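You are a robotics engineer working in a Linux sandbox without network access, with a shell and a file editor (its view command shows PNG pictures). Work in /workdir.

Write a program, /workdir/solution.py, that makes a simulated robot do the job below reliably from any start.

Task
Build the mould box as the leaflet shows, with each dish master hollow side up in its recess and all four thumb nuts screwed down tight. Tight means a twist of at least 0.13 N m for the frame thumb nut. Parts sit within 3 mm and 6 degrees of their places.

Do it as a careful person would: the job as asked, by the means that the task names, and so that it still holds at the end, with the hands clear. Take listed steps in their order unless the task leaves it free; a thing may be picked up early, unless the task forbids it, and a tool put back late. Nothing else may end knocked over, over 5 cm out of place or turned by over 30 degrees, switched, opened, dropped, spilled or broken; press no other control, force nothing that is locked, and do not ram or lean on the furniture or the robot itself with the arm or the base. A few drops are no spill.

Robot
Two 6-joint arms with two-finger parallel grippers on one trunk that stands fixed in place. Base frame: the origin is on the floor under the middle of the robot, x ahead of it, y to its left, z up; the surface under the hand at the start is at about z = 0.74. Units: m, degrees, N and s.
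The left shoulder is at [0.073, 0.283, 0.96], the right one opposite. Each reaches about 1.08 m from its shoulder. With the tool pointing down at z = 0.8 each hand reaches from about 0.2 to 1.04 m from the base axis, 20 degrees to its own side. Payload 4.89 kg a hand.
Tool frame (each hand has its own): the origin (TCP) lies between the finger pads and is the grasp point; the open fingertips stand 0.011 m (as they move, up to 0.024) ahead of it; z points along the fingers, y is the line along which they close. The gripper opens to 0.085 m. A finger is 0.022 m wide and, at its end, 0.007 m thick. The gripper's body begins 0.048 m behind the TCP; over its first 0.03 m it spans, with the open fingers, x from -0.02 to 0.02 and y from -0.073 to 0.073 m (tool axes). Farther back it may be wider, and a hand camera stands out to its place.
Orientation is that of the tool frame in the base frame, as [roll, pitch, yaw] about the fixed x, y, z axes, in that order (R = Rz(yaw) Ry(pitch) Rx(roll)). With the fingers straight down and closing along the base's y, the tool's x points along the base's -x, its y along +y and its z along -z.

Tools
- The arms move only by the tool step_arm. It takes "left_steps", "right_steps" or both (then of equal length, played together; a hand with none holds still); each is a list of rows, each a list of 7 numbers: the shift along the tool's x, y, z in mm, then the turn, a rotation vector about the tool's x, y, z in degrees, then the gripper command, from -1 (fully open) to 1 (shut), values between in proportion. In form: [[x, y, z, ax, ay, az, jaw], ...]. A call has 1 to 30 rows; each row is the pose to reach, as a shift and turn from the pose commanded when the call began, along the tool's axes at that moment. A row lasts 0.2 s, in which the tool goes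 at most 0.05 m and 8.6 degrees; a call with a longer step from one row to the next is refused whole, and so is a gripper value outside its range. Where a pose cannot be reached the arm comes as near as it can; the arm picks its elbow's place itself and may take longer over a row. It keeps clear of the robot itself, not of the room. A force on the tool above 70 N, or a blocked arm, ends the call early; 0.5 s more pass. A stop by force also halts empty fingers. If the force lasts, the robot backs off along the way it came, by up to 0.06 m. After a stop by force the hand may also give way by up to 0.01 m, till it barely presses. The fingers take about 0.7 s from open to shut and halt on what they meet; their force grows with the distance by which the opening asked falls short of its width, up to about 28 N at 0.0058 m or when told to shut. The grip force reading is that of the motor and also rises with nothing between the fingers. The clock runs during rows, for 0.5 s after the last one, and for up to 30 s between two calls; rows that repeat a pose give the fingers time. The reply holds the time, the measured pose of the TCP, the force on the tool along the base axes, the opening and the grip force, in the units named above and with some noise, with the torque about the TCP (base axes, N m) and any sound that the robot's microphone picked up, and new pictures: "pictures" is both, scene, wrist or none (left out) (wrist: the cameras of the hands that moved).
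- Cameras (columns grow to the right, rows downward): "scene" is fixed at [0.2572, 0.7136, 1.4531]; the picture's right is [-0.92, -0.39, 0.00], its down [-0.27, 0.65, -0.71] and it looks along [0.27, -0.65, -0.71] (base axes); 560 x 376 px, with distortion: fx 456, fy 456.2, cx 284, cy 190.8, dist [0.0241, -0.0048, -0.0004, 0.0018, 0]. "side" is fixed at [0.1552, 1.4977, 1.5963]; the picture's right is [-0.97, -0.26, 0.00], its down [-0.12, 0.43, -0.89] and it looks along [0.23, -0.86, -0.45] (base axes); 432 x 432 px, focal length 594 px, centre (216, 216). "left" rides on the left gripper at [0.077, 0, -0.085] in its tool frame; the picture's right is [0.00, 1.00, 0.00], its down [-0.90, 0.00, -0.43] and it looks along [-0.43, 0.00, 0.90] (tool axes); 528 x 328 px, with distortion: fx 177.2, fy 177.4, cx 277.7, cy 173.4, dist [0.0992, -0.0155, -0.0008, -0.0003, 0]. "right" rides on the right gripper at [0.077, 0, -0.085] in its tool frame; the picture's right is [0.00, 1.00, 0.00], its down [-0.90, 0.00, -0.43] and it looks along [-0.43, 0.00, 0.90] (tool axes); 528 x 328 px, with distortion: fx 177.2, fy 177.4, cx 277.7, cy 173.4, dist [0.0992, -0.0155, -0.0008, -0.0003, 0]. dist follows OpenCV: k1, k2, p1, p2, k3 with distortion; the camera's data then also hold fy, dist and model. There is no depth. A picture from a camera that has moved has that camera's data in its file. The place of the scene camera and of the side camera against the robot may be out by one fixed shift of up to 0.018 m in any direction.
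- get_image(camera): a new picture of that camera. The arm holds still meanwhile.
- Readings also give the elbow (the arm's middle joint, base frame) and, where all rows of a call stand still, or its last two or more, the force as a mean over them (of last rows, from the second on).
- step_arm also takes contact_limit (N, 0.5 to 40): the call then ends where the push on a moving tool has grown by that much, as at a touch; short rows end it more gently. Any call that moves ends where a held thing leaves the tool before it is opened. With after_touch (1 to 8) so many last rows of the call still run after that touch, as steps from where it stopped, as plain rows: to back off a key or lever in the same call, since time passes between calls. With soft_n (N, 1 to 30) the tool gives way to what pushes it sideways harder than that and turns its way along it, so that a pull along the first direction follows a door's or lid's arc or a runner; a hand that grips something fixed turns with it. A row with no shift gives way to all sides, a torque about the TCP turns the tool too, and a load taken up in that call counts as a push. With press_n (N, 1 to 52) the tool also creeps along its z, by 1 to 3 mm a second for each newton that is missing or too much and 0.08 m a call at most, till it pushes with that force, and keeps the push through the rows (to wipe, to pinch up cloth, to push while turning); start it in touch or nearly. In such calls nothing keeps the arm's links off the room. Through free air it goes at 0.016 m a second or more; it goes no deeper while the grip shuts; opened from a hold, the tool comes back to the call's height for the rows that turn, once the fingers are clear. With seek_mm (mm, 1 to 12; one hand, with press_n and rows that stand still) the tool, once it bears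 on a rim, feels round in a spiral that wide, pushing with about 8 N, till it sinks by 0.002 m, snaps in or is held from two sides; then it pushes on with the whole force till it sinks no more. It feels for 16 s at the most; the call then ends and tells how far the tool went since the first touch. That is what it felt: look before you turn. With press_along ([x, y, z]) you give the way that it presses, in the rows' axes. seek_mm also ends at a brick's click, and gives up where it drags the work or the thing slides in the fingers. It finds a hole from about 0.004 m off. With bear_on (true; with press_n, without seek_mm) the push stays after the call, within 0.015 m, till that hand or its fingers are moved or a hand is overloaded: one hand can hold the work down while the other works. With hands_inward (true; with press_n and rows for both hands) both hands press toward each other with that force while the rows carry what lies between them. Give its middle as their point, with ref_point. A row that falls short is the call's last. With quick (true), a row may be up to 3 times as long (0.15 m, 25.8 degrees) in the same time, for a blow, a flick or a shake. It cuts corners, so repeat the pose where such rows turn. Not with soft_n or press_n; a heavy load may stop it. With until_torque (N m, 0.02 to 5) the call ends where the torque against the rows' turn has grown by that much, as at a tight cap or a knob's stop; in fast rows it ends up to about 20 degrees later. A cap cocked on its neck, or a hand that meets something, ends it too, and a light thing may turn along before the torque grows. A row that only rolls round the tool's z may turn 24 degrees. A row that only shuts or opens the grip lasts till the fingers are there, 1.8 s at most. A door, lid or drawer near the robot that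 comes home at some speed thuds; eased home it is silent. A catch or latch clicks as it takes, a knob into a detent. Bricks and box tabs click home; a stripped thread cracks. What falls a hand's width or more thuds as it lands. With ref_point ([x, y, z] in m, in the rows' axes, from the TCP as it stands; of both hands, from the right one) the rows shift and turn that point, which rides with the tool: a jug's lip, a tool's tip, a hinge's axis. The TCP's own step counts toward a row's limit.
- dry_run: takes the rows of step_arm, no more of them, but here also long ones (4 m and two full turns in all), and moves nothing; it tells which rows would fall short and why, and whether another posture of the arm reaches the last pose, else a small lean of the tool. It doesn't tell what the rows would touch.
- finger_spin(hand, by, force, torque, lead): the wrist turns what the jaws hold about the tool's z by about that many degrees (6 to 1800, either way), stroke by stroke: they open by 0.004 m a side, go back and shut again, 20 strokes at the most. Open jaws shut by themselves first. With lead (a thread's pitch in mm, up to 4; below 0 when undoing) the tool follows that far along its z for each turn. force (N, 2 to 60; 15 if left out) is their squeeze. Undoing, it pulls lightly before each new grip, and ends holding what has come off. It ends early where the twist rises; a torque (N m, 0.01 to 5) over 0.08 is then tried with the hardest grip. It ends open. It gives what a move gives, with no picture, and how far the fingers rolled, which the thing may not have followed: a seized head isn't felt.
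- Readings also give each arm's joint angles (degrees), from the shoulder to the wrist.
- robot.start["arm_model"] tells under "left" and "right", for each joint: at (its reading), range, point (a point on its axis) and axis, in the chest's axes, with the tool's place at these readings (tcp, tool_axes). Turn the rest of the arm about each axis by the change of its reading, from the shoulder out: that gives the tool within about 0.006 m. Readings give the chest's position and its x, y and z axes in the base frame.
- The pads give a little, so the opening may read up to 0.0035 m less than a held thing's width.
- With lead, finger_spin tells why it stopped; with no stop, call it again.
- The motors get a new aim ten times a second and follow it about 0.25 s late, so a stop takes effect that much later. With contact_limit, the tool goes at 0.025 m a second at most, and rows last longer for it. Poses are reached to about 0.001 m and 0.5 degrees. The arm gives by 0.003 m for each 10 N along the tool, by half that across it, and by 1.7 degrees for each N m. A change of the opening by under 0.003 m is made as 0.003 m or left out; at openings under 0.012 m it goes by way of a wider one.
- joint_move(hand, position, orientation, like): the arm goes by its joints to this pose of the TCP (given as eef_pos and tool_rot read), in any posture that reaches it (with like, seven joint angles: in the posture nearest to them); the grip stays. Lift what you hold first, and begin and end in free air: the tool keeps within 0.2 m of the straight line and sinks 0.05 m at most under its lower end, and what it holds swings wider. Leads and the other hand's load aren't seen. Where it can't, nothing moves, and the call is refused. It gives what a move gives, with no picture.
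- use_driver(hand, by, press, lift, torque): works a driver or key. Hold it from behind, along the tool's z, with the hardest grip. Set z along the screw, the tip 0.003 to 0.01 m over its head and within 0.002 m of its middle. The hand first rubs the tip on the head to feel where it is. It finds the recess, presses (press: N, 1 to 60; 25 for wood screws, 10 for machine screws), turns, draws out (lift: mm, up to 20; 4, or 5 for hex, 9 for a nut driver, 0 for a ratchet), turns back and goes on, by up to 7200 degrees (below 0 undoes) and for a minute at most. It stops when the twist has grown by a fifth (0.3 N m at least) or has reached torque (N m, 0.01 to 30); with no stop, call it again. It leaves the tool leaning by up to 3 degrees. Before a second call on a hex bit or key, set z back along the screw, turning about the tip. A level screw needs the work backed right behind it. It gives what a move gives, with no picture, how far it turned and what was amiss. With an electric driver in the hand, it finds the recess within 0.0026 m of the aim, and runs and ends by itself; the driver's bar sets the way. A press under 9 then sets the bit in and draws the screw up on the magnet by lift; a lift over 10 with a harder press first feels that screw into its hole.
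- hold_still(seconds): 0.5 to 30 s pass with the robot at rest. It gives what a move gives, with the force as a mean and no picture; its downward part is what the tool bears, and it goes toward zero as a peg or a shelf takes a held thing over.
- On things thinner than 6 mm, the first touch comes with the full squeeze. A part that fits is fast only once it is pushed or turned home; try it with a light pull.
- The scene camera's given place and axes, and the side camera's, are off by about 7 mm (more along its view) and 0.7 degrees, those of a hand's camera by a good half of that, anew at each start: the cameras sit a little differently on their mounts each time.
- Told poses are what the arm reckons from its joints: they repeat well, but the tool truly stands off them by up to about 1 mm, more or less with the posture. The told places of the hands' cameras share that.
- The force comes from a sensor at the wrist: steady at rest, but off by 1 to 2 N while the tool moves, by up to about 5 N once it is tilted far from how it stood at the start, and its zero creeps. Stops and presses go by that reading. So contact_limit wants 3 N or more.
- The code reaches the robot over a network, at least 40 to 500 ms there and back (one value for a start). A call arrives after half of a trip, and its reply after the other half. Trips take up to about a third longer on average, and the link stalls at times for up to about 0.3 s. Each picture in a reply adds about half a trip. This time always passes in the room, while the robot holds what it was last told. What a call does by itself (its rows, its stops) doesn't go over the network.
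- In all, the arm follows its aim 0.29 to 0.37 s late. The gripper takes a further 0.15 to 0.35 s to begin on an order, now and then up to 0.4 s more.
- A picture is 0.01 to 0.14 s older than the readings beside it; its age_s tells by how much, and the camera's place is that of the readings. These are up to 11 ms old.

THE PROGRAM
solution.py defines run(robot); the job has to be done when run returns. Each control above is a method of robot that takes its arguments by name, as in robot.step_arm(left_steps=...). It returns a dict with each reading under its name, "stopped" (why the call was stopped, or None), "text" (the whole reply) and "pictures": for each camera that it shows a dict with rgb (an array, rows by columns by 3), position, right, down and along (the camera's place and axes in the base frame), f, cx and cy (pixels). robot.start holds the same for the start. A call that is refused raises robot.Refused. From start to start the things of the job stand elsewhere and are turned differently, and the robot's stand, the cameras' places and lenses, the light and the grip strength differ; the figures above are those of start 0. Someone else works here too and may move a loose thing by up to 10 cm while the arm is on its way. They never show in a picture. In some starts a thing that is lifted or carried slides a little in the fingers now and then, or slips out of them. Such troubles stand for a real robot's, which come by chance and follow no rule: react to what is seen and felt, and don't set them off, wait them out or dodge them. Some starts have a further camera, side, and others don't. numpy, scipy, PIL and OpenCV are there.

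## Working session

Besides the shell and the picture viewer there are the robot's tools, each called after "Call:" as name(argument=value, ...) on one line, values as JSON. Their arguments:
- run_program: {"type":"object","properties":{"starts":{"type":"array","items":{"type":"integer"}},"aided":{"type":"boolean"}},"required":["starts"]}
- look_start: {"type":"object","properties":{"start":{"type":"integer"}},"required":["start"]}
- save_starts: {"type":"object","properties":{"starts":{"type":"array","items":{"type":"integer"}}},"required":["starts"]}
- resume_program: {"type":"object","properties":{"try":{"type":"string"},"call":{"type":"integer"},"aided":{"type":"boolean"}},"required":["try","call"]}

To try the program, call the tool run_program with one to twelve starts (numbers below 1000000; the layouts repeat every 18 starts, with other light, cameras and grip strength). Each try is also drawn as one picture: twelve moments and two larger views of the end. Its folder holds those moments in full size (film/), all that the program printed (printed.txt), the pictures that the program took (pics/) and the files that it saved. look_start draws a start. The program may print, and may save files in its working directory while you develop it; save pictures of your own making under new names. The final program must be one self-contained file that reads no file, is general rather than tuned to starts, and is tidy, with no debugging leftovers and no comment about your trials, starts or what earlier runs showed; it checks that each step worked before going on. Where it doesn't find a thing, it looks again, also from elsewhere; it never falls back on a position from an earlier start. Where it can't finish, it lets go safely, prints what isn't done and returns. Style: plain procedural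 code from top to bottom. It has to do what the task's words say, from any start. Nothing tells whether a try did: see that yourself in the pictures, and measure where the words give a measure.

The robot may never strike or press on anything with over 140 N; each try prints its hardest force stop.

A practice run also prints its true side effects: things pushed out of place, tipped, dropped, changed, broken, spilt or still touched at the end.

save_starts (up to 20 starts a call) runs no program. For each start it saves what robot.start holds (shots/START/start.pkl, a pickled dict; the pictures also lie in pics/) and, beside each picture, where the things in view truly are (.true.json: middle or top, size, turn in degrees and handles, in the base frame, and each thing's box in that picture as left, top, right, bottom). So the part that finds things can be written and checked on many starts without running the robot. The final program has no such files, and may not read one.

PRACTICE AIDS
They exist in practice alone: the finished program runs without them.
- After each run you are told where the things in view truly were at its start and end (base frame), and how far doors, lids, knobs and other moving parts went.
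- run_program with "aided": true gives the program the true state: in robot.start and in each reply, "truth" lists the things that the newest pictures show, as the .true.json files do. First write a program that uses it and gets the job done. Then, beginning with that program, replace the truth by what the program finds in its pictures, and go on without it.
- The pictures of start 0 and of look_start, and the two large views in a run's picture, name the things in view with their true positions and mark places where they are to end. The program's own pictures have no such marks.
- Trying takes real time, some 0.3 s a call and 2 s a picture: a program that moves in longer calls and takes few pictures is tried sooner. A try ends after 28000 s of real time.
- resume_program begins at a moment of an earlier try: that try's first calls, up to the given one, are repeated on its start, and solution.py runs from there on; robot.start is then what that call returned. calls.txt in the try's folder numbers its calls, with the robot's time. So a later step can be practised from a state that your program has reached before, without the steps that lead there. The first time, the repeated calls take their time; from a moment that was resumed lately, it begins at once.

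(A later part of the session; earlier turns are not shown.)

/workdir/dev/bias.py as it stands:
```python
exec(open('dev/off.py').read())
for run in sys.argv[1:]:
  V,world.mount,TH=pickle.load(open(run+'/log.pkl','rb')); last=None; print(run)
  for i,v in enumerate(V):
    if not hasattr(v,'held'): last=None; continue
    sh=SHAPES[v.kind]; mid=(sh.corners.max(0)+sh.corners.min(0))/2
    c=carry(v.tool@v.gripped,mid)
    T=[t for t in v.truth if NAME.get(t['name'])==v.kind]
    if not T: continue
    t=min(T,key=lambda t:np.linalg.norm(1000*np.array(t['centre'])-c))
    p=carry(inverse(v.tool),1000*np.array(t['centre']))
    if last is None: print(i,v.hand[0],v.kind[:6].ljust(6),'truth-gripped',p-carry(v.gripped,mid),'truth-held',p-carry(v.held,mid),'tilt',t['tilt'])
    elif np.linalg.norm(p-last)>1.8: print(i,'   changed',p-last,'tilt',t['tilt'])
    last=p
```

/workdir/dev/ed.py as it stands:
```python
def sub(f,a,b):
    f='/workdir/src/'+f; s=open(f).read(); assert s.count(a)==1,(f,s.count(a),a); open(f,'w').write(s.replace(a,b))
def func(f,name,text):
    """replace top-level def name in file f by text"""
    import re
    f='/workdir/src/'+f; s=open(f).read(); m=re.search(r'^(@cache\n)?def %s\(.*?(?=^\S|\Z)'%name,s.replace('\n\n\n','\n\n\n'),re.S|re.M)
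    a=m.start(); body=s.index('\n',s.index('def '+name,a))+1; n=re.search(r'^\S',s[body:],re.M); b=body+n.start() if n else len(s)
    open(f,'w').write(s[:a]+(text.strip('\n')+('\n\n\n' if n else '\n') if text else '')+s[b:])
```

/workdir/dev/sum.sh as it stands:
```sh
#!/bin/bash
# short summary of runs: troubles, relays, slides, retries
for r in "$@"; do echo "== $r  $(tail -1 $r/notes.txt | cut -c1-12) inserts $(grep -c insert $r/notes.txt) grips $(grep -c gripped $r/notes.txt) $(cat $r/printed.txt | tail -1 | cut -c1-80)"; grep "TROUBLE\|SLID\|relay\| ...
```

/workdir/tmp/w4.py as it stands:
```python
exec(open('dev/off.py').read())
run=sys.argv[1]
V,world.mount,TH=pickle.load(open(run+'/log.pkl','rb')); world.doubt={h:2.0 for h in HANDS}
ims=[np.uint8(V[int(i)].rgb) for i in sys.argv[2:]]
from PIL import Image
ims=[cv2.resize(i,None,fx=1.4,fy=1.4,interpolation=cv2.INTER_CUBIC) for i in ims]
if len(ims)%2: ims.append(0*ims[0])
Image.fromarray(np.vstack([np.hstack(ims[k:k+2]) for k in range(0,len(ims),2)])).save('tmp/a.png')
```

View /workdir/tmp/a.png

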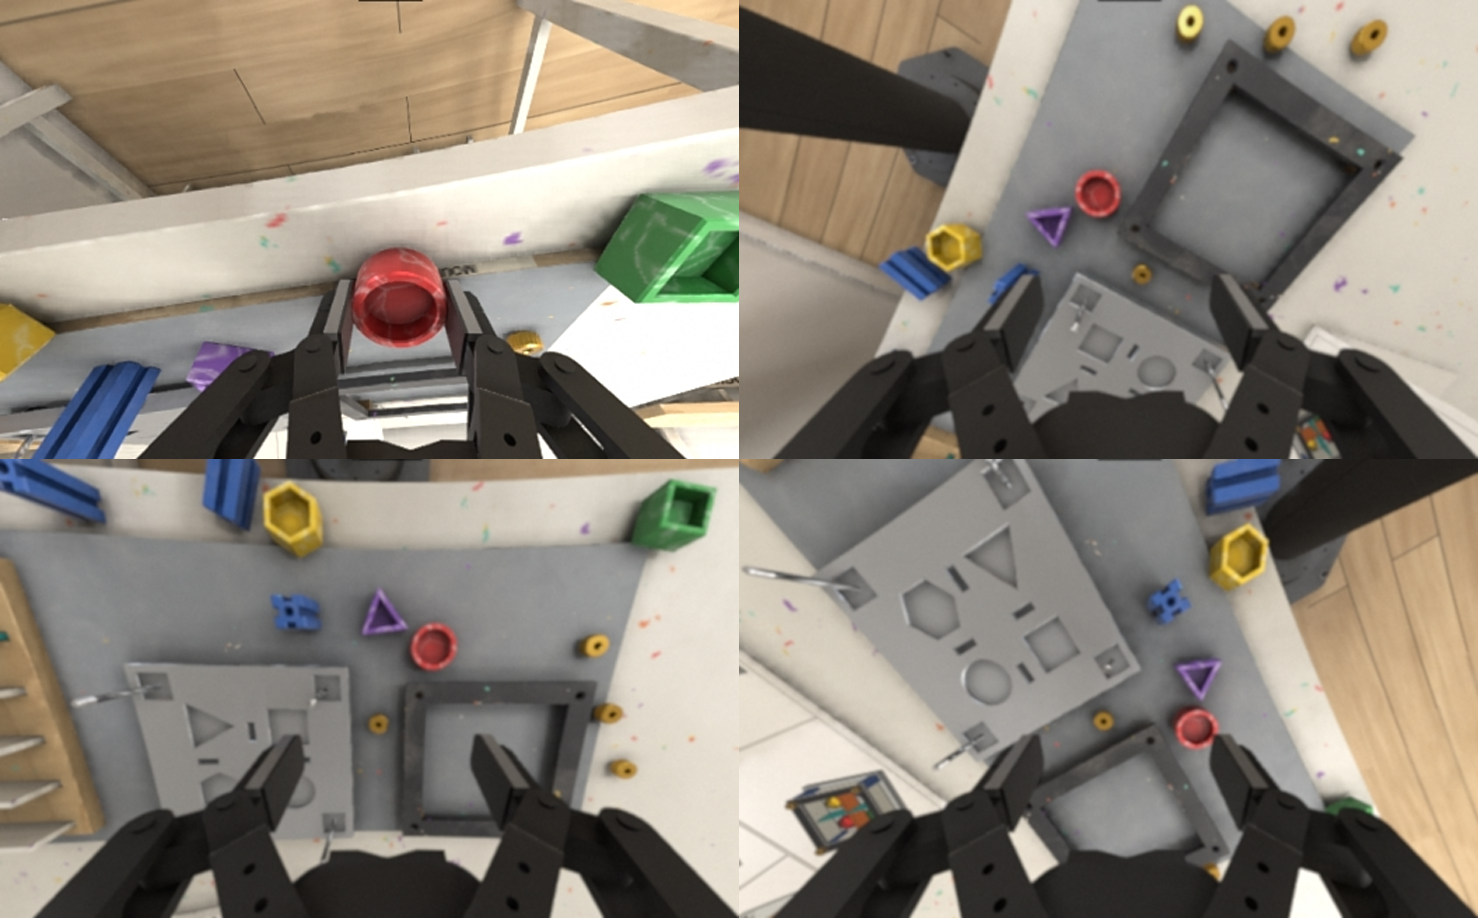

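```bash
cd /workdir; for s in 6 8 11 3; do python3 dev/bias.py runs/019_start$s | grep "changed\|runs" | tr '\n' ';' | sed 's/  */ /g'; echo; done; for s in 6 8 3; do awk '/STEP wall/{f=1} /STEP frame/{f=0} f' runs/019_start$s/notes.txt | grep "insert" | awk '{printf "%s ", $4}'; echo; done; grep -h placed runs/019_start*/notes.txt | awk '{print $(NF-6)}' | sort | head -8 | tr '\n' ' '
```

```text
runs/019_start6;38 changed [ 0.6 -1.8 0.6] tilt 0;113 changed [ 0.8 -0.7 4.2] tilt 4;115 changed [-0.5 0.3 -5.9] tilt 0;
runs/019_start8;
runs/019_start11;96 changed [-2.2 -0.5 2.8] tilt 175;
runs/019_start3;
45.18 36.58 -0.22 44.23 36.23 0.73 44.35 35.35 0.65 44.87 36.27 0.97 
44.38 36.28 -0.32 44.58 36.58 0.48 44.85 36.05 -0.25 44.66 36.06 -0.64 
45.18 36.58 -0.32 44.92 36.12 0.42 45.23 36.73 -0.17 -0.27 44.58 35.78 -0.12 -0.12 
-0.1] -0.1] -0.1] -0.1] -0.1] -0.3] -0.4] -0.4] 
```

```bash
cd /workdir && wc -l src/*.py && cat src/00_head.py src/10_geometry.py src/20_shapes.py src/30_motion.py
```

```text
   29 src/00_head.py
  151 src/10_geometry.py
  114 src/20_shapes.py
  110 src/30_motion.py
  142 src/40_vision.py
   81 src/50_find.py
  119 src/55_colour.py
  105 src/60_things.py
   86 src/65_survey.py
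  133 src/70_plan.py
  158 src/80_handle.py
  174 src/85_build.py
   97 src/90_job.py
 1499 total
"""Builds the mould box as its leaflet shows: dishes, dividers, corner posts, walls, top frame, thumb nuts."""
import heapq
from functools import cache
from types import SimpleNamespace

import cv2
import numpy as np
from scipy import ndimage
from scipy.spatial import ConvexHull, cKDTree
from scipy.spatial.transform import Rotation

HANDS = ("left", "right")
UP = np.array([0.0, 0.0, 1.0])
TOOL_DOWN = np.diag([-1.0, 1.0, -1.0])
OPEN = 85.0
TABLE = 740.0
MAT = TABLE + 9
BASE_TOP = MAT + 22
ABOVE_ALL = BASE_TOP + 88
NEAREST = 340.0
LEVEL = (8, 8, 0.3, 0.05, 0.05, 2)

world = SimpleNamespace()


class Trouble(Exception):
    """A step has not worked."""


# ---------------------------------------------------------------- poses (4 x 4 matrices, millimetres, degrees)

def unit(v):
    v = np.asarray(v, float)
    return v / np.maximum(np.linalg.norm(v, axis=-1, keepdims=True), 1e-12)


def make_pose(place=(0, 0, 0), axes=None):
    pose = np.eye(4)
    pose[:3, 3] = place
    if axes is not None:
        pose[:3, :3] = axes
    return pose


def spin(vector):
    return Rotation.from_rotvec(vector, degrees=True).as_matrix()


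def spin_of(axes):
    return Rotation.from_matrix(axes[:3, :3]).as_rotvec(degrees=True)


def flat(x=0, y=0, z=0, yaw=0):
    return make_pose((x, y, z), spin((0, 0, yaw)))


def inverse(pose):
    return make_pose(-pose[:3, :3].T @ pose[:3, 3], pose[:3, :3].T)


def carry(pose, points):
    return np.asarray(points, float) @ pose[:3, :3].T + pose[:3, 3]


def nudged(pose, change):
    """Shifts a pose and turns it about its own origin, both along the room's axes."""
    return make_pose(pose[:3, 3] + change[:3], spin(change[3:]) @ pose[:3, :3])


def shifted(pose, shift):
    return make_pose(pose[:3, 3] + shift, pose[:3, :3])


def raised(pose, height):
    return shifted(pose, (0, 0, height))


def difference(pose, other):
    """The change that takes other to pose."""
    return np.r_[pose[:3, 3] - other[:3, 3], spin_of(pose[:3, :3] @ other[:3, :3].T)]


def yaw_of(pose):
    return np.degrees(np.arctan2(pose[1, 0] - pose[0, 1], pose[0, 0] + pose[1, 1]))


def tilt_of(pose):
    return np.degrees(np.arccos(np.clip(pose[2, 2], -1, 1)))


def wrap(angle, period=360):
    return (angle + period / 2) % period - period / 2


# ---------------------------------------------------------------- shapes
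# An edge row holds a point, the edge's direction, the normals of its two faces, and 1 where it is only an outline.

def polygon(sides, inradius, x=0, y=0):
    angle = 2 * np.pi * (np.arange(sides) + 0.5) / sides
    return np.c_[np.cos(angle), np.sin(angle)] * inradius / np.cos(np.pi / sides) + (x, y)


def oblong(half_x, half_y, x=0, y=0):
    return np.array([[1, 1], [-1, 1], [-1, -1], [1, -1]]) * (half_x, half_y) + (x, y)


def at_height(outline, z):
    return np.c_[outline, np.full(len(outline), float(z))]


def edge(start, end, normal, other_normal, pitch, outline_only=0):
    count = max(1, int(round(np.linalg.norm(end - start) / pitch)))
    points = start + (end - start) * ((np.arange(count) + 0.5) / count)[:, None]
    return np.c_[points, np.tile(np.r_[unit(end - start), normal, other_normal, outline_only], (count, 1))]


def side_normals(outline):
    along = unit(np.roll(outline, -1, 0) - outline)
    return np.c_[along[:, 1], -along[:, 0], np.zeros(len(outline))]


def ring(outline, z, normals, other_normals, pitch):
    corners = at_height(outline, z)
    normals, other_normals = np.broadcast_to(normals, corners.shape), np.broadcast_to(other_normals, corners.shape)
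    return np.vstack([edge(a, b, n, m, pitch) for a, b, n, m in zip(corners, np.roll(corners, -1, 0), normals, other_normals)])


def prism_edges(outline, low, high, pitch):
    out, smooth = side_normals(outline), int(len(outline) >= 24)
    uprights = [edge(a, b, n, m, pitch, smooth)
                for a, b, n, m in zip(at_height(outline, low), at_height(outline, high), out, np.roll(out, 1, 0))]
    return np.vstack([ring(outline, high, UP, out, pitch), ring(outline, low, -UP, out, pitch)] + uprights)


def pit_edges(outline, top, depth, pitch):
    inward = -side_normals(outline)
    return np.vstack([ring(outline, top, UP, UP, pitch), ring(outline, top - depth, inward, inward, pitch)])


def moved_edges(pose, edges):
    turned = [edges[:, k:k + 3] @ pose[:3, :3].T for k in (3, 6, 9)]
    return np.column_stack([carry(pose, edges[:, :3])] + turned + [edges[:, 12]])


def solid(corners):
    """A convex body, as its bounding planes."""
    planes = ConvexHull(corners).equations
    return planes[np.unique(planes.round(4), axis=0, return_index=True)[1]]


def prism_corners(outline, low, high):
    return np.vstack([at_height(outline, low), at_height(outline, high)])


def prism_solid(outline, low, high):
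    return solid(prism_corners(outline, low, high))


def moved_solids(pose, solids, grow=0.0):
    back = inverse(pose)
    return [planes @ back - (0, 0, 0, grow) for planes in solids]


def hidden(points, eye, solids):
    """Which of the points lie behind one of the solids, as seen from the eye."""
    covered, sight = np.zeros(len(points), bool), eye - points
    for planes in solids:
        gap, rate = points @ planes[:, :3].T + planes[:, 3], sight @ planes[:, :3].T
        meet = -gap / np.where(abs(rate) < 1e-9, 1e-9, rate)
        enter = np.where(rate < -1e-9, meet, 0).max(1).clip(0)
        leave = np.where(rate >= -1e-9, meet, 1).min(1).clip(None, 1)
        covered |= enter < leave
    return covered


def clearance(points, solids):
    """How far the nearest of the points stays outside the solids; below zero it is inside."""
    if not len(points) or not solids:
        return 99.0
    return min((points @ planes[:, :3].T + planes[:, 3]).max(1).min() for planes in solids)


# ---------------------------------------------------------------- the parts of the kit

def make_shape(edges, solids, corners, sides, colour=None, hollow=False):
    return SimpleNamespace(edges=edges, solids=solids, corners=corners, sides=sides, colour=colour, hollow=hollow)


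def dish_shape(sides, inradius, colour):
    outline = polygon(sides, inradius)
    edges = np.vstack([prism_edges(polygon(sides, inradius - 0.15), -12, 12, 1.5), ring(polygon(sides, inradius - 5), 12, UP, UP, 1.5)])
    return make_shape(edges, [prism_solid(outline, -12, 12)], prism_corners(outline[::1 + sides // 24], -12, 12), sides, colour, True)


def post_shape():
    side = np.array([[12.85, -3.4], [8.1, -3.4], [8.1, 3.4], [12.85, 3.4], [12.85, 12.85]])
    outline = np.vstack([side @ spin((0, 0, turn))[:2, :2].T for turn in (0, 90, 180, 270)])
    bore = polygon(16, 3.3)
    edges = np.vstack([prism_edges(outline, -26.8, 26.8, 1.5), ring(bore, 27, UP, UP, 1.5), ring(bore, -27, -UP, -UP, 1.5)])
    bars = [oblong(8, 8)] + [oblong(4.7, 4.7, 8.15 * x, 8.15 * y) for x, y in CORNERS]
    return make_shape(edges, [prism_solid(bar, -26.8, 26.8) for bar in bars], prism_corners(oblong(13, 13), -27, 27), 4, "blue")


def panel_shape(profile, pieces, colour=None):
    """An upright plate 6 mm thick, along its own x."""
    stand = make_pose(axes=spin((90, 0, 0)))
    edges = moved_edges(stand, prism_edges(np.array(profile, float), -3, 3, 2.0))
    solids = moved_solids(stand, [prism_solid(piece, -3, 3) for piece in pieces])
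    return make_shape(edges, solids, carry(stand, prism_corners(np.array(profile, float), -3, 3)), 2, colour)


def divider_shape(tab, notch_on_top, colour):
    feet = [[(x - 10, -17), (x - 10, -23), (x + 10, -23), (x + 10, -17)] for x in (-tab, tab)]
    lower_notch = [] if notch_on_top else [(-3.7, -17), (-3.7, 3), (3.7, 3), (3.7, -17)]
    upper_notch = [(3.7, 23), (3.7, 3), (-3.7, 3), (-3.7, 23)] if notch_on_top else []
    profile = [(-80, -17)] + feet[0] + lower_notch + feet[1] + [(80, -17), (80, 23)] + upper_notch + [(-80, 23)]
    pieces = [oblong(38.2, 20, x, 3) for x in (-41.8, 41.8)] + [oblong(80, 10, 0, -7 if notch_on_top else 13)]
    return panel_shape(profile, pieces + [oblong(10, 4, x, -19) for x in (-tab, tab)], colour)


def frame_shape():
    holes = [ring(polygon(16, 3.8, STUD * x, STUD * y), 4, UP, UP, 1.5) for x, y in CORNERS]
    edges = np.vstack([prism_edges(oblong(100, 100), -4, 4, 2.0), pit_edges(oblong(76, 76), 4, 8, 2.0)] + holes)
    rails = [oblong(100, 12, 0, 88), oblong(100, 12, 0, -88), oblong(12, 100, 88, 0), oblong(12, 100, -88, 0)]
    return make_shape(edges, [prism_solid(rail, -4, 4) for rail in rails], prism_corners(oblong(100, 100), -4, 4), 4)


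def nut_shape():
    """Its edges are rounded, so only its outline and its bore show sharply."""
    outline, bore = polygon(32, 10.6), polygon(16, 3.25)
    rounded = prism_edges(outline, -4.7, 6, 1.5)
    rounded[:, 12] = 1
    corners = np.vstack([prism_corners(1.02 * outline[::2], -5, 5), prism_corners(0.9 * outline[1::4], -6, 6)])
    return make_shape(np.vstack([rounded, ring(bore, 6.2, UP, UP, 1.5)]), [prism_solid(outline, -4.7, 6)], corners, 32, "brass")


def board_shape(half_x, half_y, thickness):
    """The origin is in the middle of its top."""
    outline = oblong(half_x, half_y)
    return make_shape(prism_edges(outline, -thickness, 0, 4.0), [prism_solid(outline, -thickness, 0)], prism_corners(outline, -thickness, 0), 2)


def base_shape():
    """The origin is in the middle of the plate's top."""
    recesses = [polygon(48, 24.3, -40, 40), polygon(6, 23.3, 40, 40), polygon(4, 21.3, -40, -40), polygon(3, 15.3, 46.5, -42)]
    slots = [oblong(11, 4, x, 0) for x in (-50, 50)] + [oblong(4, 11, 0, y) for y in (-35, 35)]
    pockets = [oblong(14, 14, STUD * x, STUD * y) for x, y in CORNERS]
    edges = np.vstack([prism_edges(oblong(108, 108), -14, 0, 2.0)] + [pit_edges(pit, 0, depth, 2.0) for pits, depth in ((recesses, 5), (slots, 6), (pockets, 4)) for pit in pits])
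    rods = [prism_edges(polygon(24, 2.9, STUD * x, STUD * y), 0, STUD_TOP, 2.0) for x, y in CORNERS]
    studs = [prism_solid(polygon(6, 2.6, STUD * x, STUD * y), 0, STUD_TOP) for x, y in CORNERS]
    return make_shape(np.vstack([edges] + [rod[rod[:, 12] > 0] for rod in rods]), [prism_solid(oblong(108, 108), -22, -6.5)] + studs, prism_corners(oblong(108, 108), -22, 0), 1)


CORNERS = ((1, 1), (-1, 1), (-1, -1), (1, -1))
STUD, STUD_TOP, SLOT_DEPTH = 85.0, 64.0, 14.0
SHAPES = {
    "mat": board_shape(170, 400, 9),
    "rack": board_shape(147, 93.5, 15),
    "block": board_shape(12, 12, 12),
    "base": base_shape(),
    "round dish": dish_shape(48, 23, "red"),
    "hexagonal dish": dish_shape(6, 22, "yellow"),
    "square dish": dish_shape(4, 20, "green"),
    "triangular dish": dish_shape(3, 14, "purple"),
    "orange divider": divider_shape(50, True, "orange"),
    "teal divider": divider_shape(35, False, "teal"),
    "post": post_shape(),
    "wall": panel_shape(oblong(76.5, 25), [oblong(76.5, 25)]),
    "frame": frame_shape(),
    "nut": nut_shape(),
}


def fingertip(opening):
    """How far the fingertips stand ahead of the grasp point; they swing forward as they close."""
    return np.sqrt(57.5 ** 2 - (opening / 2 - 5.5) ** 2) - 33.2


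def gripper_pieces(opening):
    """The corners of the gripper's convex pieces in its tool frame; the last three are its body, wrist and camera."""
    inner, tip = opening / 2, fingertip(opening)
    pad = [(11, inner + y, tip - z) for y in (0, 7.5) for z in (0, 38)]
    back = [(9.5, inner + y, tip - z) for y in (7, 13.5) for z in (5.5, 40)]
    links = [(14.5, inner + y, tip - z) for y, z in ((1, 37), (13, 37), (31, 44), (34, 52))]
    links += [(20, 70, -66), (20, 70, -88), (20, 7, -88)]
    pieces = [np.array([(x * a, y * side, z) for x, y, z in piece for a in (1, -1)])
              for piece in (pad, back, links) for side in (1, -1)]
    blocks = ((oblong(18, 22), -90, -48), (polygon(8, 38), -200, -70), (polygon(8, 55), -330, -170), (oblong(32, 28, 68), -120, -72))
    return pieces + [prism_corners(*block) for block in blocks]


@cache
def gripper_solids(opening):
    return [solid(corners) for corners in gripper_pieces(opening)]


# ---------------------------------------------------------------- moving the arms

def command(control, **arguments):
    try:
        reply = getattr(world.robot, control)(**arguments)
    except world.robot.Refused as refusal:
        raise Trouble(f"the robot refuses: {refusal}") from refusal
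    world.now.update(reply)
    return reply


def tool(hand):
    axes = Rotation.from_euler("xyz", world.now[hand + "_tool_rot"], degrees=True).as_matrix()
    return make_pose(1000 * np.array(world.now[hand + "_eef_pos"]), axes)


def opening_of(hand):
    return 1000 * world.now[hand + "_gripper_width"]


def force_on(hand):
    return np.array(world.now[hand + "_ft_force"])


def pointing_down(place, heading=0, lean=0):
    """A tool pose; at heading 0 the camera is on the robot's side, and a lean below 0 turns its view toward the robot."""
    return make_pose(place, spin((0, 0, heading)) @ spin((0, -lean, 0)) @ TOOL_DOWN)


def heading_of(pose):
    return yaw_of(pose[:3, :3] @ TOOL_DOWN)


def lean_of(pose):
    return 180 - tilt_of(pose)


def backed(pose, distance):
    return shifted(pose, -distance * pose[:3, 2])


def rows_along(start, stops, pace, turn_pace):
    """Poses from start through the stops, a row apart. The wrist never turns through its back side."""
    poses = []
    for stop in stops:
        turn = heading_of(stop) - heading_of(start)
        swing = difference(stop, make_pose(start[:3, 3], spin((0, 0, turn)) @ start[:3, :3]))
        count = max(1, int(np.ceil(max(np.linalg.norm(swing[:3]) / pace, (abs(turn) + np.linalg.norm(swing[3:])) / turn_pace))))
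        for part in np.arange(1, count + 1) / count:
            axes = spin((0, 0, turn * (part - 1))) @ spin(swing[3:] * part) @ spin((0, 0, turn)) @ start[:3, :3]
            poses.append(make_pose(start[:3, 3] + swing[:3] * part, axes))
        start = stop
    return poses


def as_rows(hand, poses):
    back, jaw = inverse(world.aim[hand]), 1 - 2 * world.opening[hand] / OPEN
    return [[float(value) for value in np.r_[(back @ pose)[:3, 3], spin_of(back @ pose), jaw]] for pose in poses]


def move(hand, *stops, pace=45, turn_pace=8.2, opening=None, rest=0, **options):
    """Takes the tool through the stops. Tells whether it went all the way."""
    if opening is not None:
        world.opening[hand] = float(np.clip(opening, 0, OPEN))
    poses = rows_along(world.aim[hand], stops or [world.aim[hand]], pace, turn_pace)
    poses += poses[-1:] * rest
    while poses:
        batch, poses = poses[:24], poses[24:]
        reply = command("step_arm", **{hand + "_steps": as_rows(hand, batch)}, **options)
        miss = difference(tool(hand), batch[-1])
        short = reply["stopped"] or np.linalg.norm(miss[:3]) > 6
        world.aim[hand] = tool(hand) if short else nudged(batch[-1], 0.2 * miss * (np.linalg.norm(force_on(hand)) < 3))
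        if hand in world.holding and opening_of(hand) < world.holding[hand].grasp.width - 4:
            world.lost_at = tool(hand)[:3, 3]
            raise Trouble(f"the {world.holding.pop(hand).kind} has slipped out of the fingers")
        if short:
            return False
    return True


def overhead(start, goal, load=()):
    """The stops on a way up, across above everything on the table, and down to the goal. Load: corners in the tool frame."""
    corners = np.vstack([*gripper_pieces(20), *gripper_pieces(OPEN), *load])
    hang = max(pose[2, 3] - carry(pose, corners)[:, 2].min() for pose in (start, goal))
    level = max(ABOVE_ALL + hang, min(start[2, 3], goal[2, 3]))
    return [raised(pose, level - pose[2, 3]) for pose in (start, start, goal, goal) if pose[2, 3] < level - 1] + [goal]


def travel(hand, goal):
    load = [carry(plan.held, plan.shape.corners) for holder, plan in world.holding.items() if holder == hand]
    return move(hand, *overhead(world.aim[hand], goal, load), pace=35 if load else 45, rest=1)


def felt_by(hand):
    """The force and the torque (N mm) on the tool at rest."""
    command("hold_still", seconds=0.5)
    return np.r_[force_on(hand), 1000 * np.array(world.now[hand + "_torque"])]


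def steer(hand, *goals, **options):
    """A short, fine move: it makes up for what the tool stands off its aim now."""
    offset = difference(world.aim[hand], tool(hand))
    return move(hand, *(nudged(goal, offset) for goal in goals), **options)


def in_reach(hand, stops):
    rows = as_rows(hand, rows_along(world.aim[hand], stops, 400, 60))
    return "fall short" not in world.robot.dry_run(**{hand + "_steps": rows[:30]})["text"]
```

```bash
cd /workdir && cat src/40_vision.py src/50_find.py src/55_colour.py
```

```text
# ---------------------------------------------------------------- pictures

def make_view(hand, picture):
    lens = np.array([[picture["f"], 0, picture["cx"]], [0, picture.get("fy", picture["f"]), picture["cy"]], [0, 0, 1]])
    rgb = np.float32(picture["rgb"])
    return SimpleNamespace(hand=hand, tool=tool(hand), opening=opening_of(hand), rgb=rgb, hsv=balanced(rgb), masks={},
                           lens=lens, bend=np.array(picture.get("dist", np.zeros(5)), float))


def look(hand):
    return make_view(hand, command("get_image", camera=hand)["pictures"][hand])


def told_mount(hand, picture):
    left, _, right = np.linalg.svd(np.column_stack([picture["right"], picture["down"], picture["along"]]))
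    return inverse(tool(hand)) @ make_pose(1000 * np.array(picture["position"]), left @ right)


def camera_of(view):
    return view.tool @ world.mount[view.hand]


def project(view, points):
    local = carry(inverse(camera_of(view)), points)
    slope = local[..., :2] / np.maximum(local[..., 2:], 1.0)
    slope /= np.maximum(np.linalg.norm(slope, axis=-1, keepdims=True) / 2.2, 1)
    x, y, square = slope[..., 0], slope[..., 1], (slope ** 2).sum(-1)
    k1, k2, p1, p2, k3 = view.bend
    gain = 1 + square * (k1 + square * (k2 + square * k3))
    u = x * gain + 2 * p1 * x * y + p2 * (square + 2 * x * x)
    v = y * gain + 2 * p2 * x * y + p1 * (square + 2 * y * y)
    return np.stack([view.lens[0, 0] * u + view.lens[0, 2], view.lens[1, 1] * v + view.lens[1, 2]], -1)


def at_level(view, pixels, z):
    """Where the lines of sight through the pixels meet a level plane."""
    slope = cv2.undistortPointsIter(np.reshape(pixels, (-1, 1, 2)).astype(float), view.lens, view.bend, None, None, (3, 20, 1e-6))
    camera = camera_of(view)
    sight = np.c_[slope[:, 0], np.ones(len(slope))] @ camera[:3, :3].T
    return camera[:3, 3] + sight * ((z - camera[2, 3]) / np.minimum(sight[:, 2:], -1e-3))


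def in_picture(view, pixels, border=4):
    return ((pixels > border) & (pixels < np.array(view.rgb.shape[1::-1]) - 1 - border)).all(-1)


def sample(image, pixels, how=cv2.INTER_LINEAR):
    pixels = np.float32(pixels)
    return cv2.remap(image, pixels[..., 0], pixels[..., 1], how, borderMode=cv2.BORDER_REPLICATE)


# ---------------------------------------------------------------- fitting a shape to the edges in pictures

MOUNT_SLACK = (6, 6, 6, 0.5, 0.5, 0.5)
EDGE_TRUST = 0.7


def visible_edges(view, shape, pose, others):
    """The shape's edge points in view: their numbers, pixels, directions across, and whether they stand alone."""
    edges, eye = moved_edges(pose, shape.edges), camera_of(view)[:3, 3]
    sight = eye - edges[:, :3]
    front, other_front = ((sight * edges[:, k:k + 3]).sum(1) > 0 for k in (6, 9))
    pixels = project(view, edges[:, :3])
    index = np.flatnonzero(np.where(edges[:, 12] > 0, front ^ other_front, front | other_front) & in_picture(view, pixels))
    screens = moved_solids(pose, shape.solids, -0.2) + moved_solids(view.tool, gripper_solids(round(view.opening))[:8], world.doubt[view.hand])
    index = index[~hidden(edges[index, :3], eye, screens + list(others))]
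    pixels = pixels[index]
    across = unit(project(view, edges[index, :3] + 0.1 * edges[index, 3:6]) - pixels)[:, ::-1] * (1, -1)
    alone = np.ones(len(index), bool)
    pairs = cKDTree(pixels).query_pairs(3.0, output_type="ndarray")
    for one, other in (pairs.T, pairs.T[::-1]):
        alone[one[abs(((pixels[other] - pixels[one]) * across[one]).sum(1)) > 0.9]] = False
    return index, pixels, across, alone


def match_edges(view, shape, pose, reach, others=()):
    """For each edge point in view, the nearest clear edge of the picture within reach (pixels)."""
    index, pixels, across, alone = visible_edges(view, shape, pose, others)
    offset, strength = np.zeros(len(index)), np.zeros(len(index))
    if len(index):
        steps = np.arange(-reach - 1.5, reach + 1.6, 0.5)
        line = pixels[:, None] + across[:, None] * steps[:, None]
        profile = sum(sample(view.rgb, line + side * across[:, None, ::-1] * (1, -1), cv2.INTER_CUBIC) for side in (-1, 0, 1)) / 3
        slope = 2 * np.linalg.norm(ndimage.gaussian_filter1d(profile, 1.1, axis=1, order=1), axis=2)
        before, middle, after = slope[:, :-2], slope[:, 1:-1], slope[:, 2:]
        merit = np.sqrt(middle) * np.exp(-(steps[1:-1] / reach) ** 2) * (middle > before) * (middle >= after) * (abs(steps[1:-1]) <= reach)
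        pick = np.arange(len(index)), merit.argmax(1)
        bend = np.minimum(before[pick] - 2 * middle[pick] + after[pick], -1e-6)
        offset = steps[1:-1][pick[1]] + (0.25 * (before[pick] - after[pick]) / bend).clip(-0.25, 0.25)
        strength = ((middle[pick] - 2.5) / 8).clip(0, 1) * (merit[pick] > 0)
    return SimpleNamespace(view=view, index=index, points=shape.edges[index, :3], pixels=pixels + across * offset[:, None],
                           across=across, offset=offset, strength=strength, weight=strength * np.where(alone, 1, 0.08))


def solve_pose(matches, pose, guess, slack, scale, mount_guess=None):
    """Brings the matched points onto their edges. Slack tells how far the pose may lie from the guess, axis by axis.
    With a guess for the camera's mount, that is corrected as well."""
    size = 6 if mount_guess is None else 12
    for _ in range(3):
        firm = 1 / np.r_[slack, MOUNT_SLACK][:size] ** 2
        hand = matches[0].view.hand
        lead = difference(guess, pose) if size == 6 else np.r_[difference(guess, pose), difference(mount_guess, world.mount[hand])]
        normal, pull = np.diag(firm), firm * lead
        for match in matches:
            points = carry(pose, match.points)
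            pixels = project(match.view, points)
            miss = ((match.pixels - pixels) * match.across).sum(1)
            gain = np.stack([((project(match.view, points + 0.1 * axis) - pixels) * match.across).sum(1) for axis in np.eye(3)], 1) / 0.1
            rows = np.c_[gain, np.radians(np.cross(points - pose[:3, 3], gain))]
            if size == 12:
                axes, eye = match.view.tool[:3, :3], camera_of(match.view)[:3, 3]
                rows = np.c_[rows, -gain @ axes, -np.radians(np.cross(points - eye, gain)) @ axes]
            weight = match.weight / (1 + (miss / scale) ** 2) * EDGE_TRUST
            normal, pull = normal + rows.T @ (rows * weight[:, None]), pull + rows.T @ (miss * weight)
        change = np.linalg.solve(normal, pull)
        pose = nudged(pose, change[:6])
        if size == 12:
            world.mount[hand] = nudged(world.mount[hand], change[6:])
    return pose


def hits(match):
    return match.strength.clip(0, 0.5) * 2 * np.exp(-match.offset ** 2 / 1.5)


def support(matches):
    """The share of the edge points in view that lie on an edge of the picture."""
    return sum(hits(match).sum() for match in matches) / (sum(len(match.index) for match in matches) + 10)


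def fit(views, shape, guess, slack, reaches=(5, 3, 2, 1.5), others=()):
    """The pose of a shape near the guess that fits the views best, and its support."""
    pose = guess
    for reach in reaches:
        pose = solve_pose([match_edges(view, shape, pose, reach, others) for view in views], pose, guess, slack, reach / 3)
    return pose, support([match_edges(view, shape, pose, 2, others) for view in views])


def best_fit(views, shape, guesses, slack, reaches=(5, 3, 2, 1.5), others=()):
    return max((fit(views, shape, guess, slack, reaches, others) for guess in guesses), key=lambda pair: pair[1])


# ---------------------------------------------------------------- finding the base and the frame

def edge_map(views, z, low, high, cell):
    """The views' edges laid on a level plane. Each cell holds its edge's direction as a doubled angle."""
    x, y = np.meshgrid(np.arange(low[0], high[0], cell), np.arange(low[1], high[1], cell))
    points = np.dstack([x, y, np.full(x.shape, z)])
    total, weights = np.zeros(x.shape + (2,)), np.zeros(x.shape)
    for view in views:
        pixels = project(view, points)
        clear = in_picture(view, pixels) & (sample(gripper_mask(view), pixels) == 0)
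        grey = cv2.GaussianBlur(sample(view.rgb, pixels).mean(2), (0, 0), 0.7)
        down, right = np.gradient(np.log(grey + 20))
        weight = clear / np.linalg.norm(points - camera_of(view)[:3, 3], axis=2) ** 4
        total += np.dstack([right ** 2 - down ** 2, 2 * right * down]) * (weight / (right ** 2 + down ** 2 + 0.03 ** 2))[..., None]
        weights += weight
    return cv2.GaussianBlur(np.float32(total / np.maximum(weights, 1e-15)[..., None]), (0, 0), 1.0)


def covered_by(view, bodies, margin):
    """255 where one of the convex bodies, given by their corners, is in the picture, or within a margin of it."""
    mask = np.zeros(view.rgb.shape[:2], np.uint8)
    for corners in bodies:
        points = np.vstack([a + (corners - a) * part for a in corners for part in (0, 0.25, 0.5)])
        cv2.fillConvexPoly(mask, cv2.convexHull(np.int32(project(view, points).round())), 255)
    return cv2.dilate(mask, cv2.getStructuringElement(cv2.MORPH_ELLIPSE, (2 * margin + 1,) * 2))


def gripper_mask(view):
    """255 where the gripper may be in the picture."""
    pieces = [carry(view.tool, corners) for corners in gripper_pieces(view.opening)[:7]]
    return covered_by(view, pieces, int(3 * world.doubt[view.hand]))


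def flat_candidates(views, shape, z, low, high, yaws):
    """For each yaw, the place in the area at which the shape's top edges match best: (merit, pose), the best first."""
    reach = 80
    cell = max(2.0, np.linalg.norm(shape.corners[:, :2], axis=1).max() / (reach - 1))
    field = edge_map(views, z, np.subtract(low, reach * cell), np.add(high, reach * cell + 1), cell)
    level = shape.corners[:, 2].max()
    top = shape.edges[(abs(shape.edges[:, 2] - level) < 0.01) & (abs(shape.edges[:, 5]) < 0.5)]
    found = []
    for yaw in yaws:
        edges = moved_edges(flat(yaw=yaw), top)
        angle = 2 * np.arctan2(edges[:, 3], -edges[:, 4])
        stencil = np.zeros((2 * reach + 1, 2 * reach + 1, 2), np.float32)
        cells = np.round(edges[:, :2] / cell).astype(int) + reach
        np.add.at(stencil, (cells[:, 1], cells[:, 0]), np.c_[np.cos(angle), np.sin(angle)] / len(top))
        _, merit, _, place = cv2.minMaxLoc(cv2.matchTemplate(field, stencil, cv2.TM_CCORR))
        found.append((merit, flat(low[0] + place[0] * cell, low[1] + place[1] * cell, z - level, yaw)))
    return sorted(found, key=lambda pair: -pair[0])


def find_flat(views, shape, z, slack, others=(), low=(250, -600), high=(900, 600)):
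    """The pose of a level thing whose top is at a known height, somewhere in an area, and its support."""
    yaws = np.arange(-90, 90, 1.5) if shape.sides == 2 else np.arange(-45, 45, 1.5)
    starts = [pose for _, pose in flat_candidates(views, shape, z, low, high, yaws)[:2]]
    turns = (0, 90, 180, 270) if shape.sides == 1 else (0,)
    return best_fit(views, shape, [pose @ flat(yaw=turn) for pose in starts for turn in turns], slack, (7, 5, 3, 2, 1.5), others)


def calibrate(views, base):
    """Finds how a hand's camera really sits on its mount, from views of the base all round. Gives the base's pose."""
    hand, shape = views[0].hand, SHAPES["base"]
    told, matches = world.mount[hand], []
    for view in views:
        yaws = yaw_of(base) + np.arange(-3, 3.1, 1.5)
        rough = flat_candidates([view], shape, base[2, 3], base[:2, 3] - 36, base[:2, 3] + 36, yaws)[0][1]
        pose, backing = fit([view], shape, rough, (5, 5, 10, 2, 2, 3), (8, 5, 3, 2))
        if backing > 0.3:
            matches.append(match_edges(view, shape, pose, 2))
    if len(matches) < 3:
        raise Trouble("the base is not seen well enough")
    guess, slack = flat(*base[:2, 3], BASE_TOP, yaw_of(base)), (30, 30, 2, 2, 2, 5)
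    for scale in (20, 4, 1):
        base = solve_pose(matches, base, guess, slack, scale, told)
    world.doubt[hand] = 2.0
    for reach in (3, 2, 1.5):
        base = solve_pose([match_edges(view, shape, base, reach) for view in views], base, guess, slack, reach / 3, told)
    return base


# ---------------------------------------------------------------- finding the coloured parts

COLOURS = {"red": (-14, 11, 0.30), "orange": (15, 31, 0.45), "brass": (31, 66, 0.36), "yellow": (35, 66, 0.36),
           "green": (95, 150, 0.22), "teal": (158, 198, 0.24), "blue": (206, 240, 0.33), "purple": (250, 295, 0.19)}
COMPASS = polygon(16, 1)
OVER = make_pose(axes=spin((180, 0, 0)))


def balanced(rgb):
    """Hue, saturation and brightness, with the camera's colour cast taken out."""
    smooth = cv2.GaussianBlur(rgb, (0, 0), 0.7)
    gain = np.ones(3, np.float32)
    for limit in (0.25, 0.12):
        hsv = cv2.cvtColor(smooth * gain, cv2.COLOR_RGB2HSV)
        grey = smooth[(hsv[..., 1] < limit) & (hsv[..., 2] > 70) & (hsv[..., 2] < 245)].sum(0) + 1
        gain = np.float32(grey.mean() / grey)
    return cv2.cvtColor(smooth * gain, cv2.COLOR_RGB2HSV)


def colour_mask(view, colour):
    if colour not in view.masks:
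        low, high, pure = COLOURS[colour]
        hue, saturation, brightness = np.moveaxis(view.hsv, 2, 0)
        mask = np.uint8(((hue - low) % 360 < high - low) & (saturation > pure) & (saturation * brightness > 11))
        view.masks[colour] = np.uint8(ndimage.binary_fill_holes(cv2.morphologyEx(mask, cv2.MORPH_CLOSE, np.ones((3, 3)))))
    return view.masks[colour]


def outline_field(view, colour):
    """For each pixel its distance outside the colour's patches, and whether the view is free there."""
    mask = colour_mask(view, colour)
    outside, inside = (cv2.distanceTransform(side, cv2.DIST_L2, 5) for side in (1 - mask, mask))
    distance = cv2.GaussianBlur(np.where(mask, 1 - inside, outside).clip(-99, 99), (0, 0), 0.8)
    return distance, np.float32(gripper_mask(view) == 0)


def fit_outlines(views, shape, places, axes, level, scales=(12, 8, 8, 6, 4, 4, 3, 2, 2, 1.5, 1.5)):
    """Moves many trial poses at once till the shape's outline lies on that of its colour. Gives each one's cost and pose."""
    fields = [outline_field(view, shape.colour) for view in views]
    for scale in scales:
        corners = places[:, None] + shape.corners @ axes.transpose(0, 2, 1)
        normal, pull, cost = np.diag([0.1, 0.1, 1e6, 1e6, 1e6, 0.01] if level else [0.1] * 3 + [0.01] * 3), 0, 0
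        for view, (distance, free) in zip(views, fields):
            rim = np.take_along_axis(corners, (project(view, corners) @ COMPASS.T).argmax(1)[..., None], 1)
            sides = np.roll(rim, 1, 1) - rim
            rim, length = np.hstack([rim + 0.2 * sides, rim + 0.8 * sides]), np.tile(np.linalg.norm(sides, axis=2), 2)
            pixels, part = project(view, rim), length / length.sum(1, keepdims=True) / len(views)
            miss, seen = sample(distance, pixels), sample(free, pixels) * in_picture(view, pixels)
            gain = np.stack([sample(distance, project(view, rim + 0.5 * axis)) - miss for axis in np.eye(3)], -1) / 0.5
            rows = np.concatenate([gain, np.radians(np.cross(rim - places[:, None], gain))], -1)
            loose = np.where(miss > 0, 2.5, 1) * scale
            weighted = (rows * (50 * part * seen / (1 + (miss / loose) ** 2))[..., None]).transpose(0, 2, 1)
            normal, pull = normal + weighted @ rows, pull - weighted @ miss[..., None]
            cost = cost + (part * (seen * loose ** 2 * np.log1p((miss / loose) ** 2) + 1 - seen)).sum(1)
        change = np.linalg.solve(normal, pull)[..., 0].clip(-12, 12)
        places, axes = places + change[:, :3], spin(change[:, 3:]) @ axes
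    return cost, [make_pose(*pair) for pair in zip(places, axes)]


def trial_poses(shape, seed, level):
    """Places and axes about the seed: upright on the table or the mat, or else leaning or on the side."""
    yaws, shifts = np.arange(0, 360 / shape.sides, 20.0), np.r_[[[0, 0, 0]], at_height(polygon(6, 9), 0)]
    if level:
        places = [np.r_[seed[:2], z - shape.corners[:, 2].min()] + shift for z in (TABLE, MAT) for shift in shifts]
        return np.repeat(places, len(yaws), 0), np.array([spin((0, 0, yaw)) for _ in places for yaw in yaws])
    leans = [(20, way) for way in range(0, 360, 90)] + [(lean, way) for lean in (55, 90) for way in range(0, 360, 30)]
    axes = np.array([spin((0, 0, way)) @ spin((0, lean, 0)) @ spin((0, 0, yaw - way * (lean < 45))) for lean, way in leans for yaw in yaws])
    return seed + np.resize(0.7 * shifts, (len(axes), 3)), axes


def gap_between(shape, pose, other):
    """How far apart two poses of a shape are, where its symmetry counts for nothing."""
    return cKDTree(carry(pose, shape.corners)).query(carry(other, shape.corners))[0].max()


def hollow_side_up(views, shape, pose):
    """The pose, or the same turned over: a dish as its inner rim shows, anything else with its z upward."""
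    both = sorted((pose, pose @ OVER), key=tilt_of)
    rims = [[match_edges(view, shape, way, 2) for view in views] for way in both]
    merits = [(support(matches) - 0.4) * sum(len(match.index) for match in matches) for matches in rims]
    return both[int(shape.hollow and merits[1] > merits[0])]


def settled(views, shape, pose, others=()):
    """Fits the pose anew as one that rests on the table or the mat, and level if it nearly is."""
    slack = np.array([3, 3, 3, 8, 8, 8.0])
    upright = pose[:3, abs(pose[2, :3]).argmax()]
    tilt = np.cross(upright * np.sign(upright[2]), UP)
    if np.linalg.norm(tilt) * np.ptp(carry(pose, shape.corners)[:, :2], axis=0).max() < 0.72 * (MAT - TABLE):
        pose, slack[3:5] = nudged(pose, np.r_[0, 0, 0, np.degrees(tilt)]), 0.2
    for level in (TABLE, MAT):
        gap = level - carry(pose, shape.corners)[:, 2].min()
        if abs(gap) < 3.5:
            pose, slack[2] = raised(pose, gap), 0.3
    return fit(views, shape, pose, slack, (2, 1.5), others)


def best_outlines(views, shape, seed, level, count):
    """So many different poses whose outlines match best."""
    costs, poses = fit_outlines(views, shape, *trial_poses(shape, seed, level), level)
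    best = []
    for number in np.argsort(costs):
        if len(best) < count and costs[number] < 2.5 * costs.min() + 0.5 and all(gap_between(shape, poses[number], old) > 3 for old in best):
            best.append(poses[number])
    return best


def find_coloured(views, shape, seed, others=()):
    """The pose of a coloured part near the seed, and a mark for how well its edges and its outline match."""
    level = [fit(views, shape, pose, (3, 3, 0.3, 0.2, 0.2, 10), (3, 2), others)[0] for pose in best_outlines(views, shape, seed, True, 3)]
    tipped = [nudged(level[0], np.r_[0, 0, MAT + 9 - level[0][2, 3], lean, 0]) for lean in polygon(8, 16)] if shape.hollow else []
    free = [fit(views, shape, pose, (3, 3, 3, 10, 10, 10), (4, 3, 2), others)[0] for pose in tipped + best_outlines(views, shape, seed, False, 5)]
    poses, backing = map(np.array, zip(*(settled(views, shape, hollow_side_up(views, shape, pose), others) for pose in level + free)))
    costs = fit_outlines(views, shape, poses[:, :3, 3], poses[:, :3, :3], False, [1.5])[0]
    afloat = np.array([abs(carry(pose, shape.corners)[:, 2].min() - np.array([TABLE, MAT])).min() > 2 for pose in poses])
    marks = backing - 0.05 * costs - 0.1 * afloat + 0.04 * (abs(poses[:, 2, 2]) > 0.999)
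    return poses[marks.argmax()], marks.max()
```

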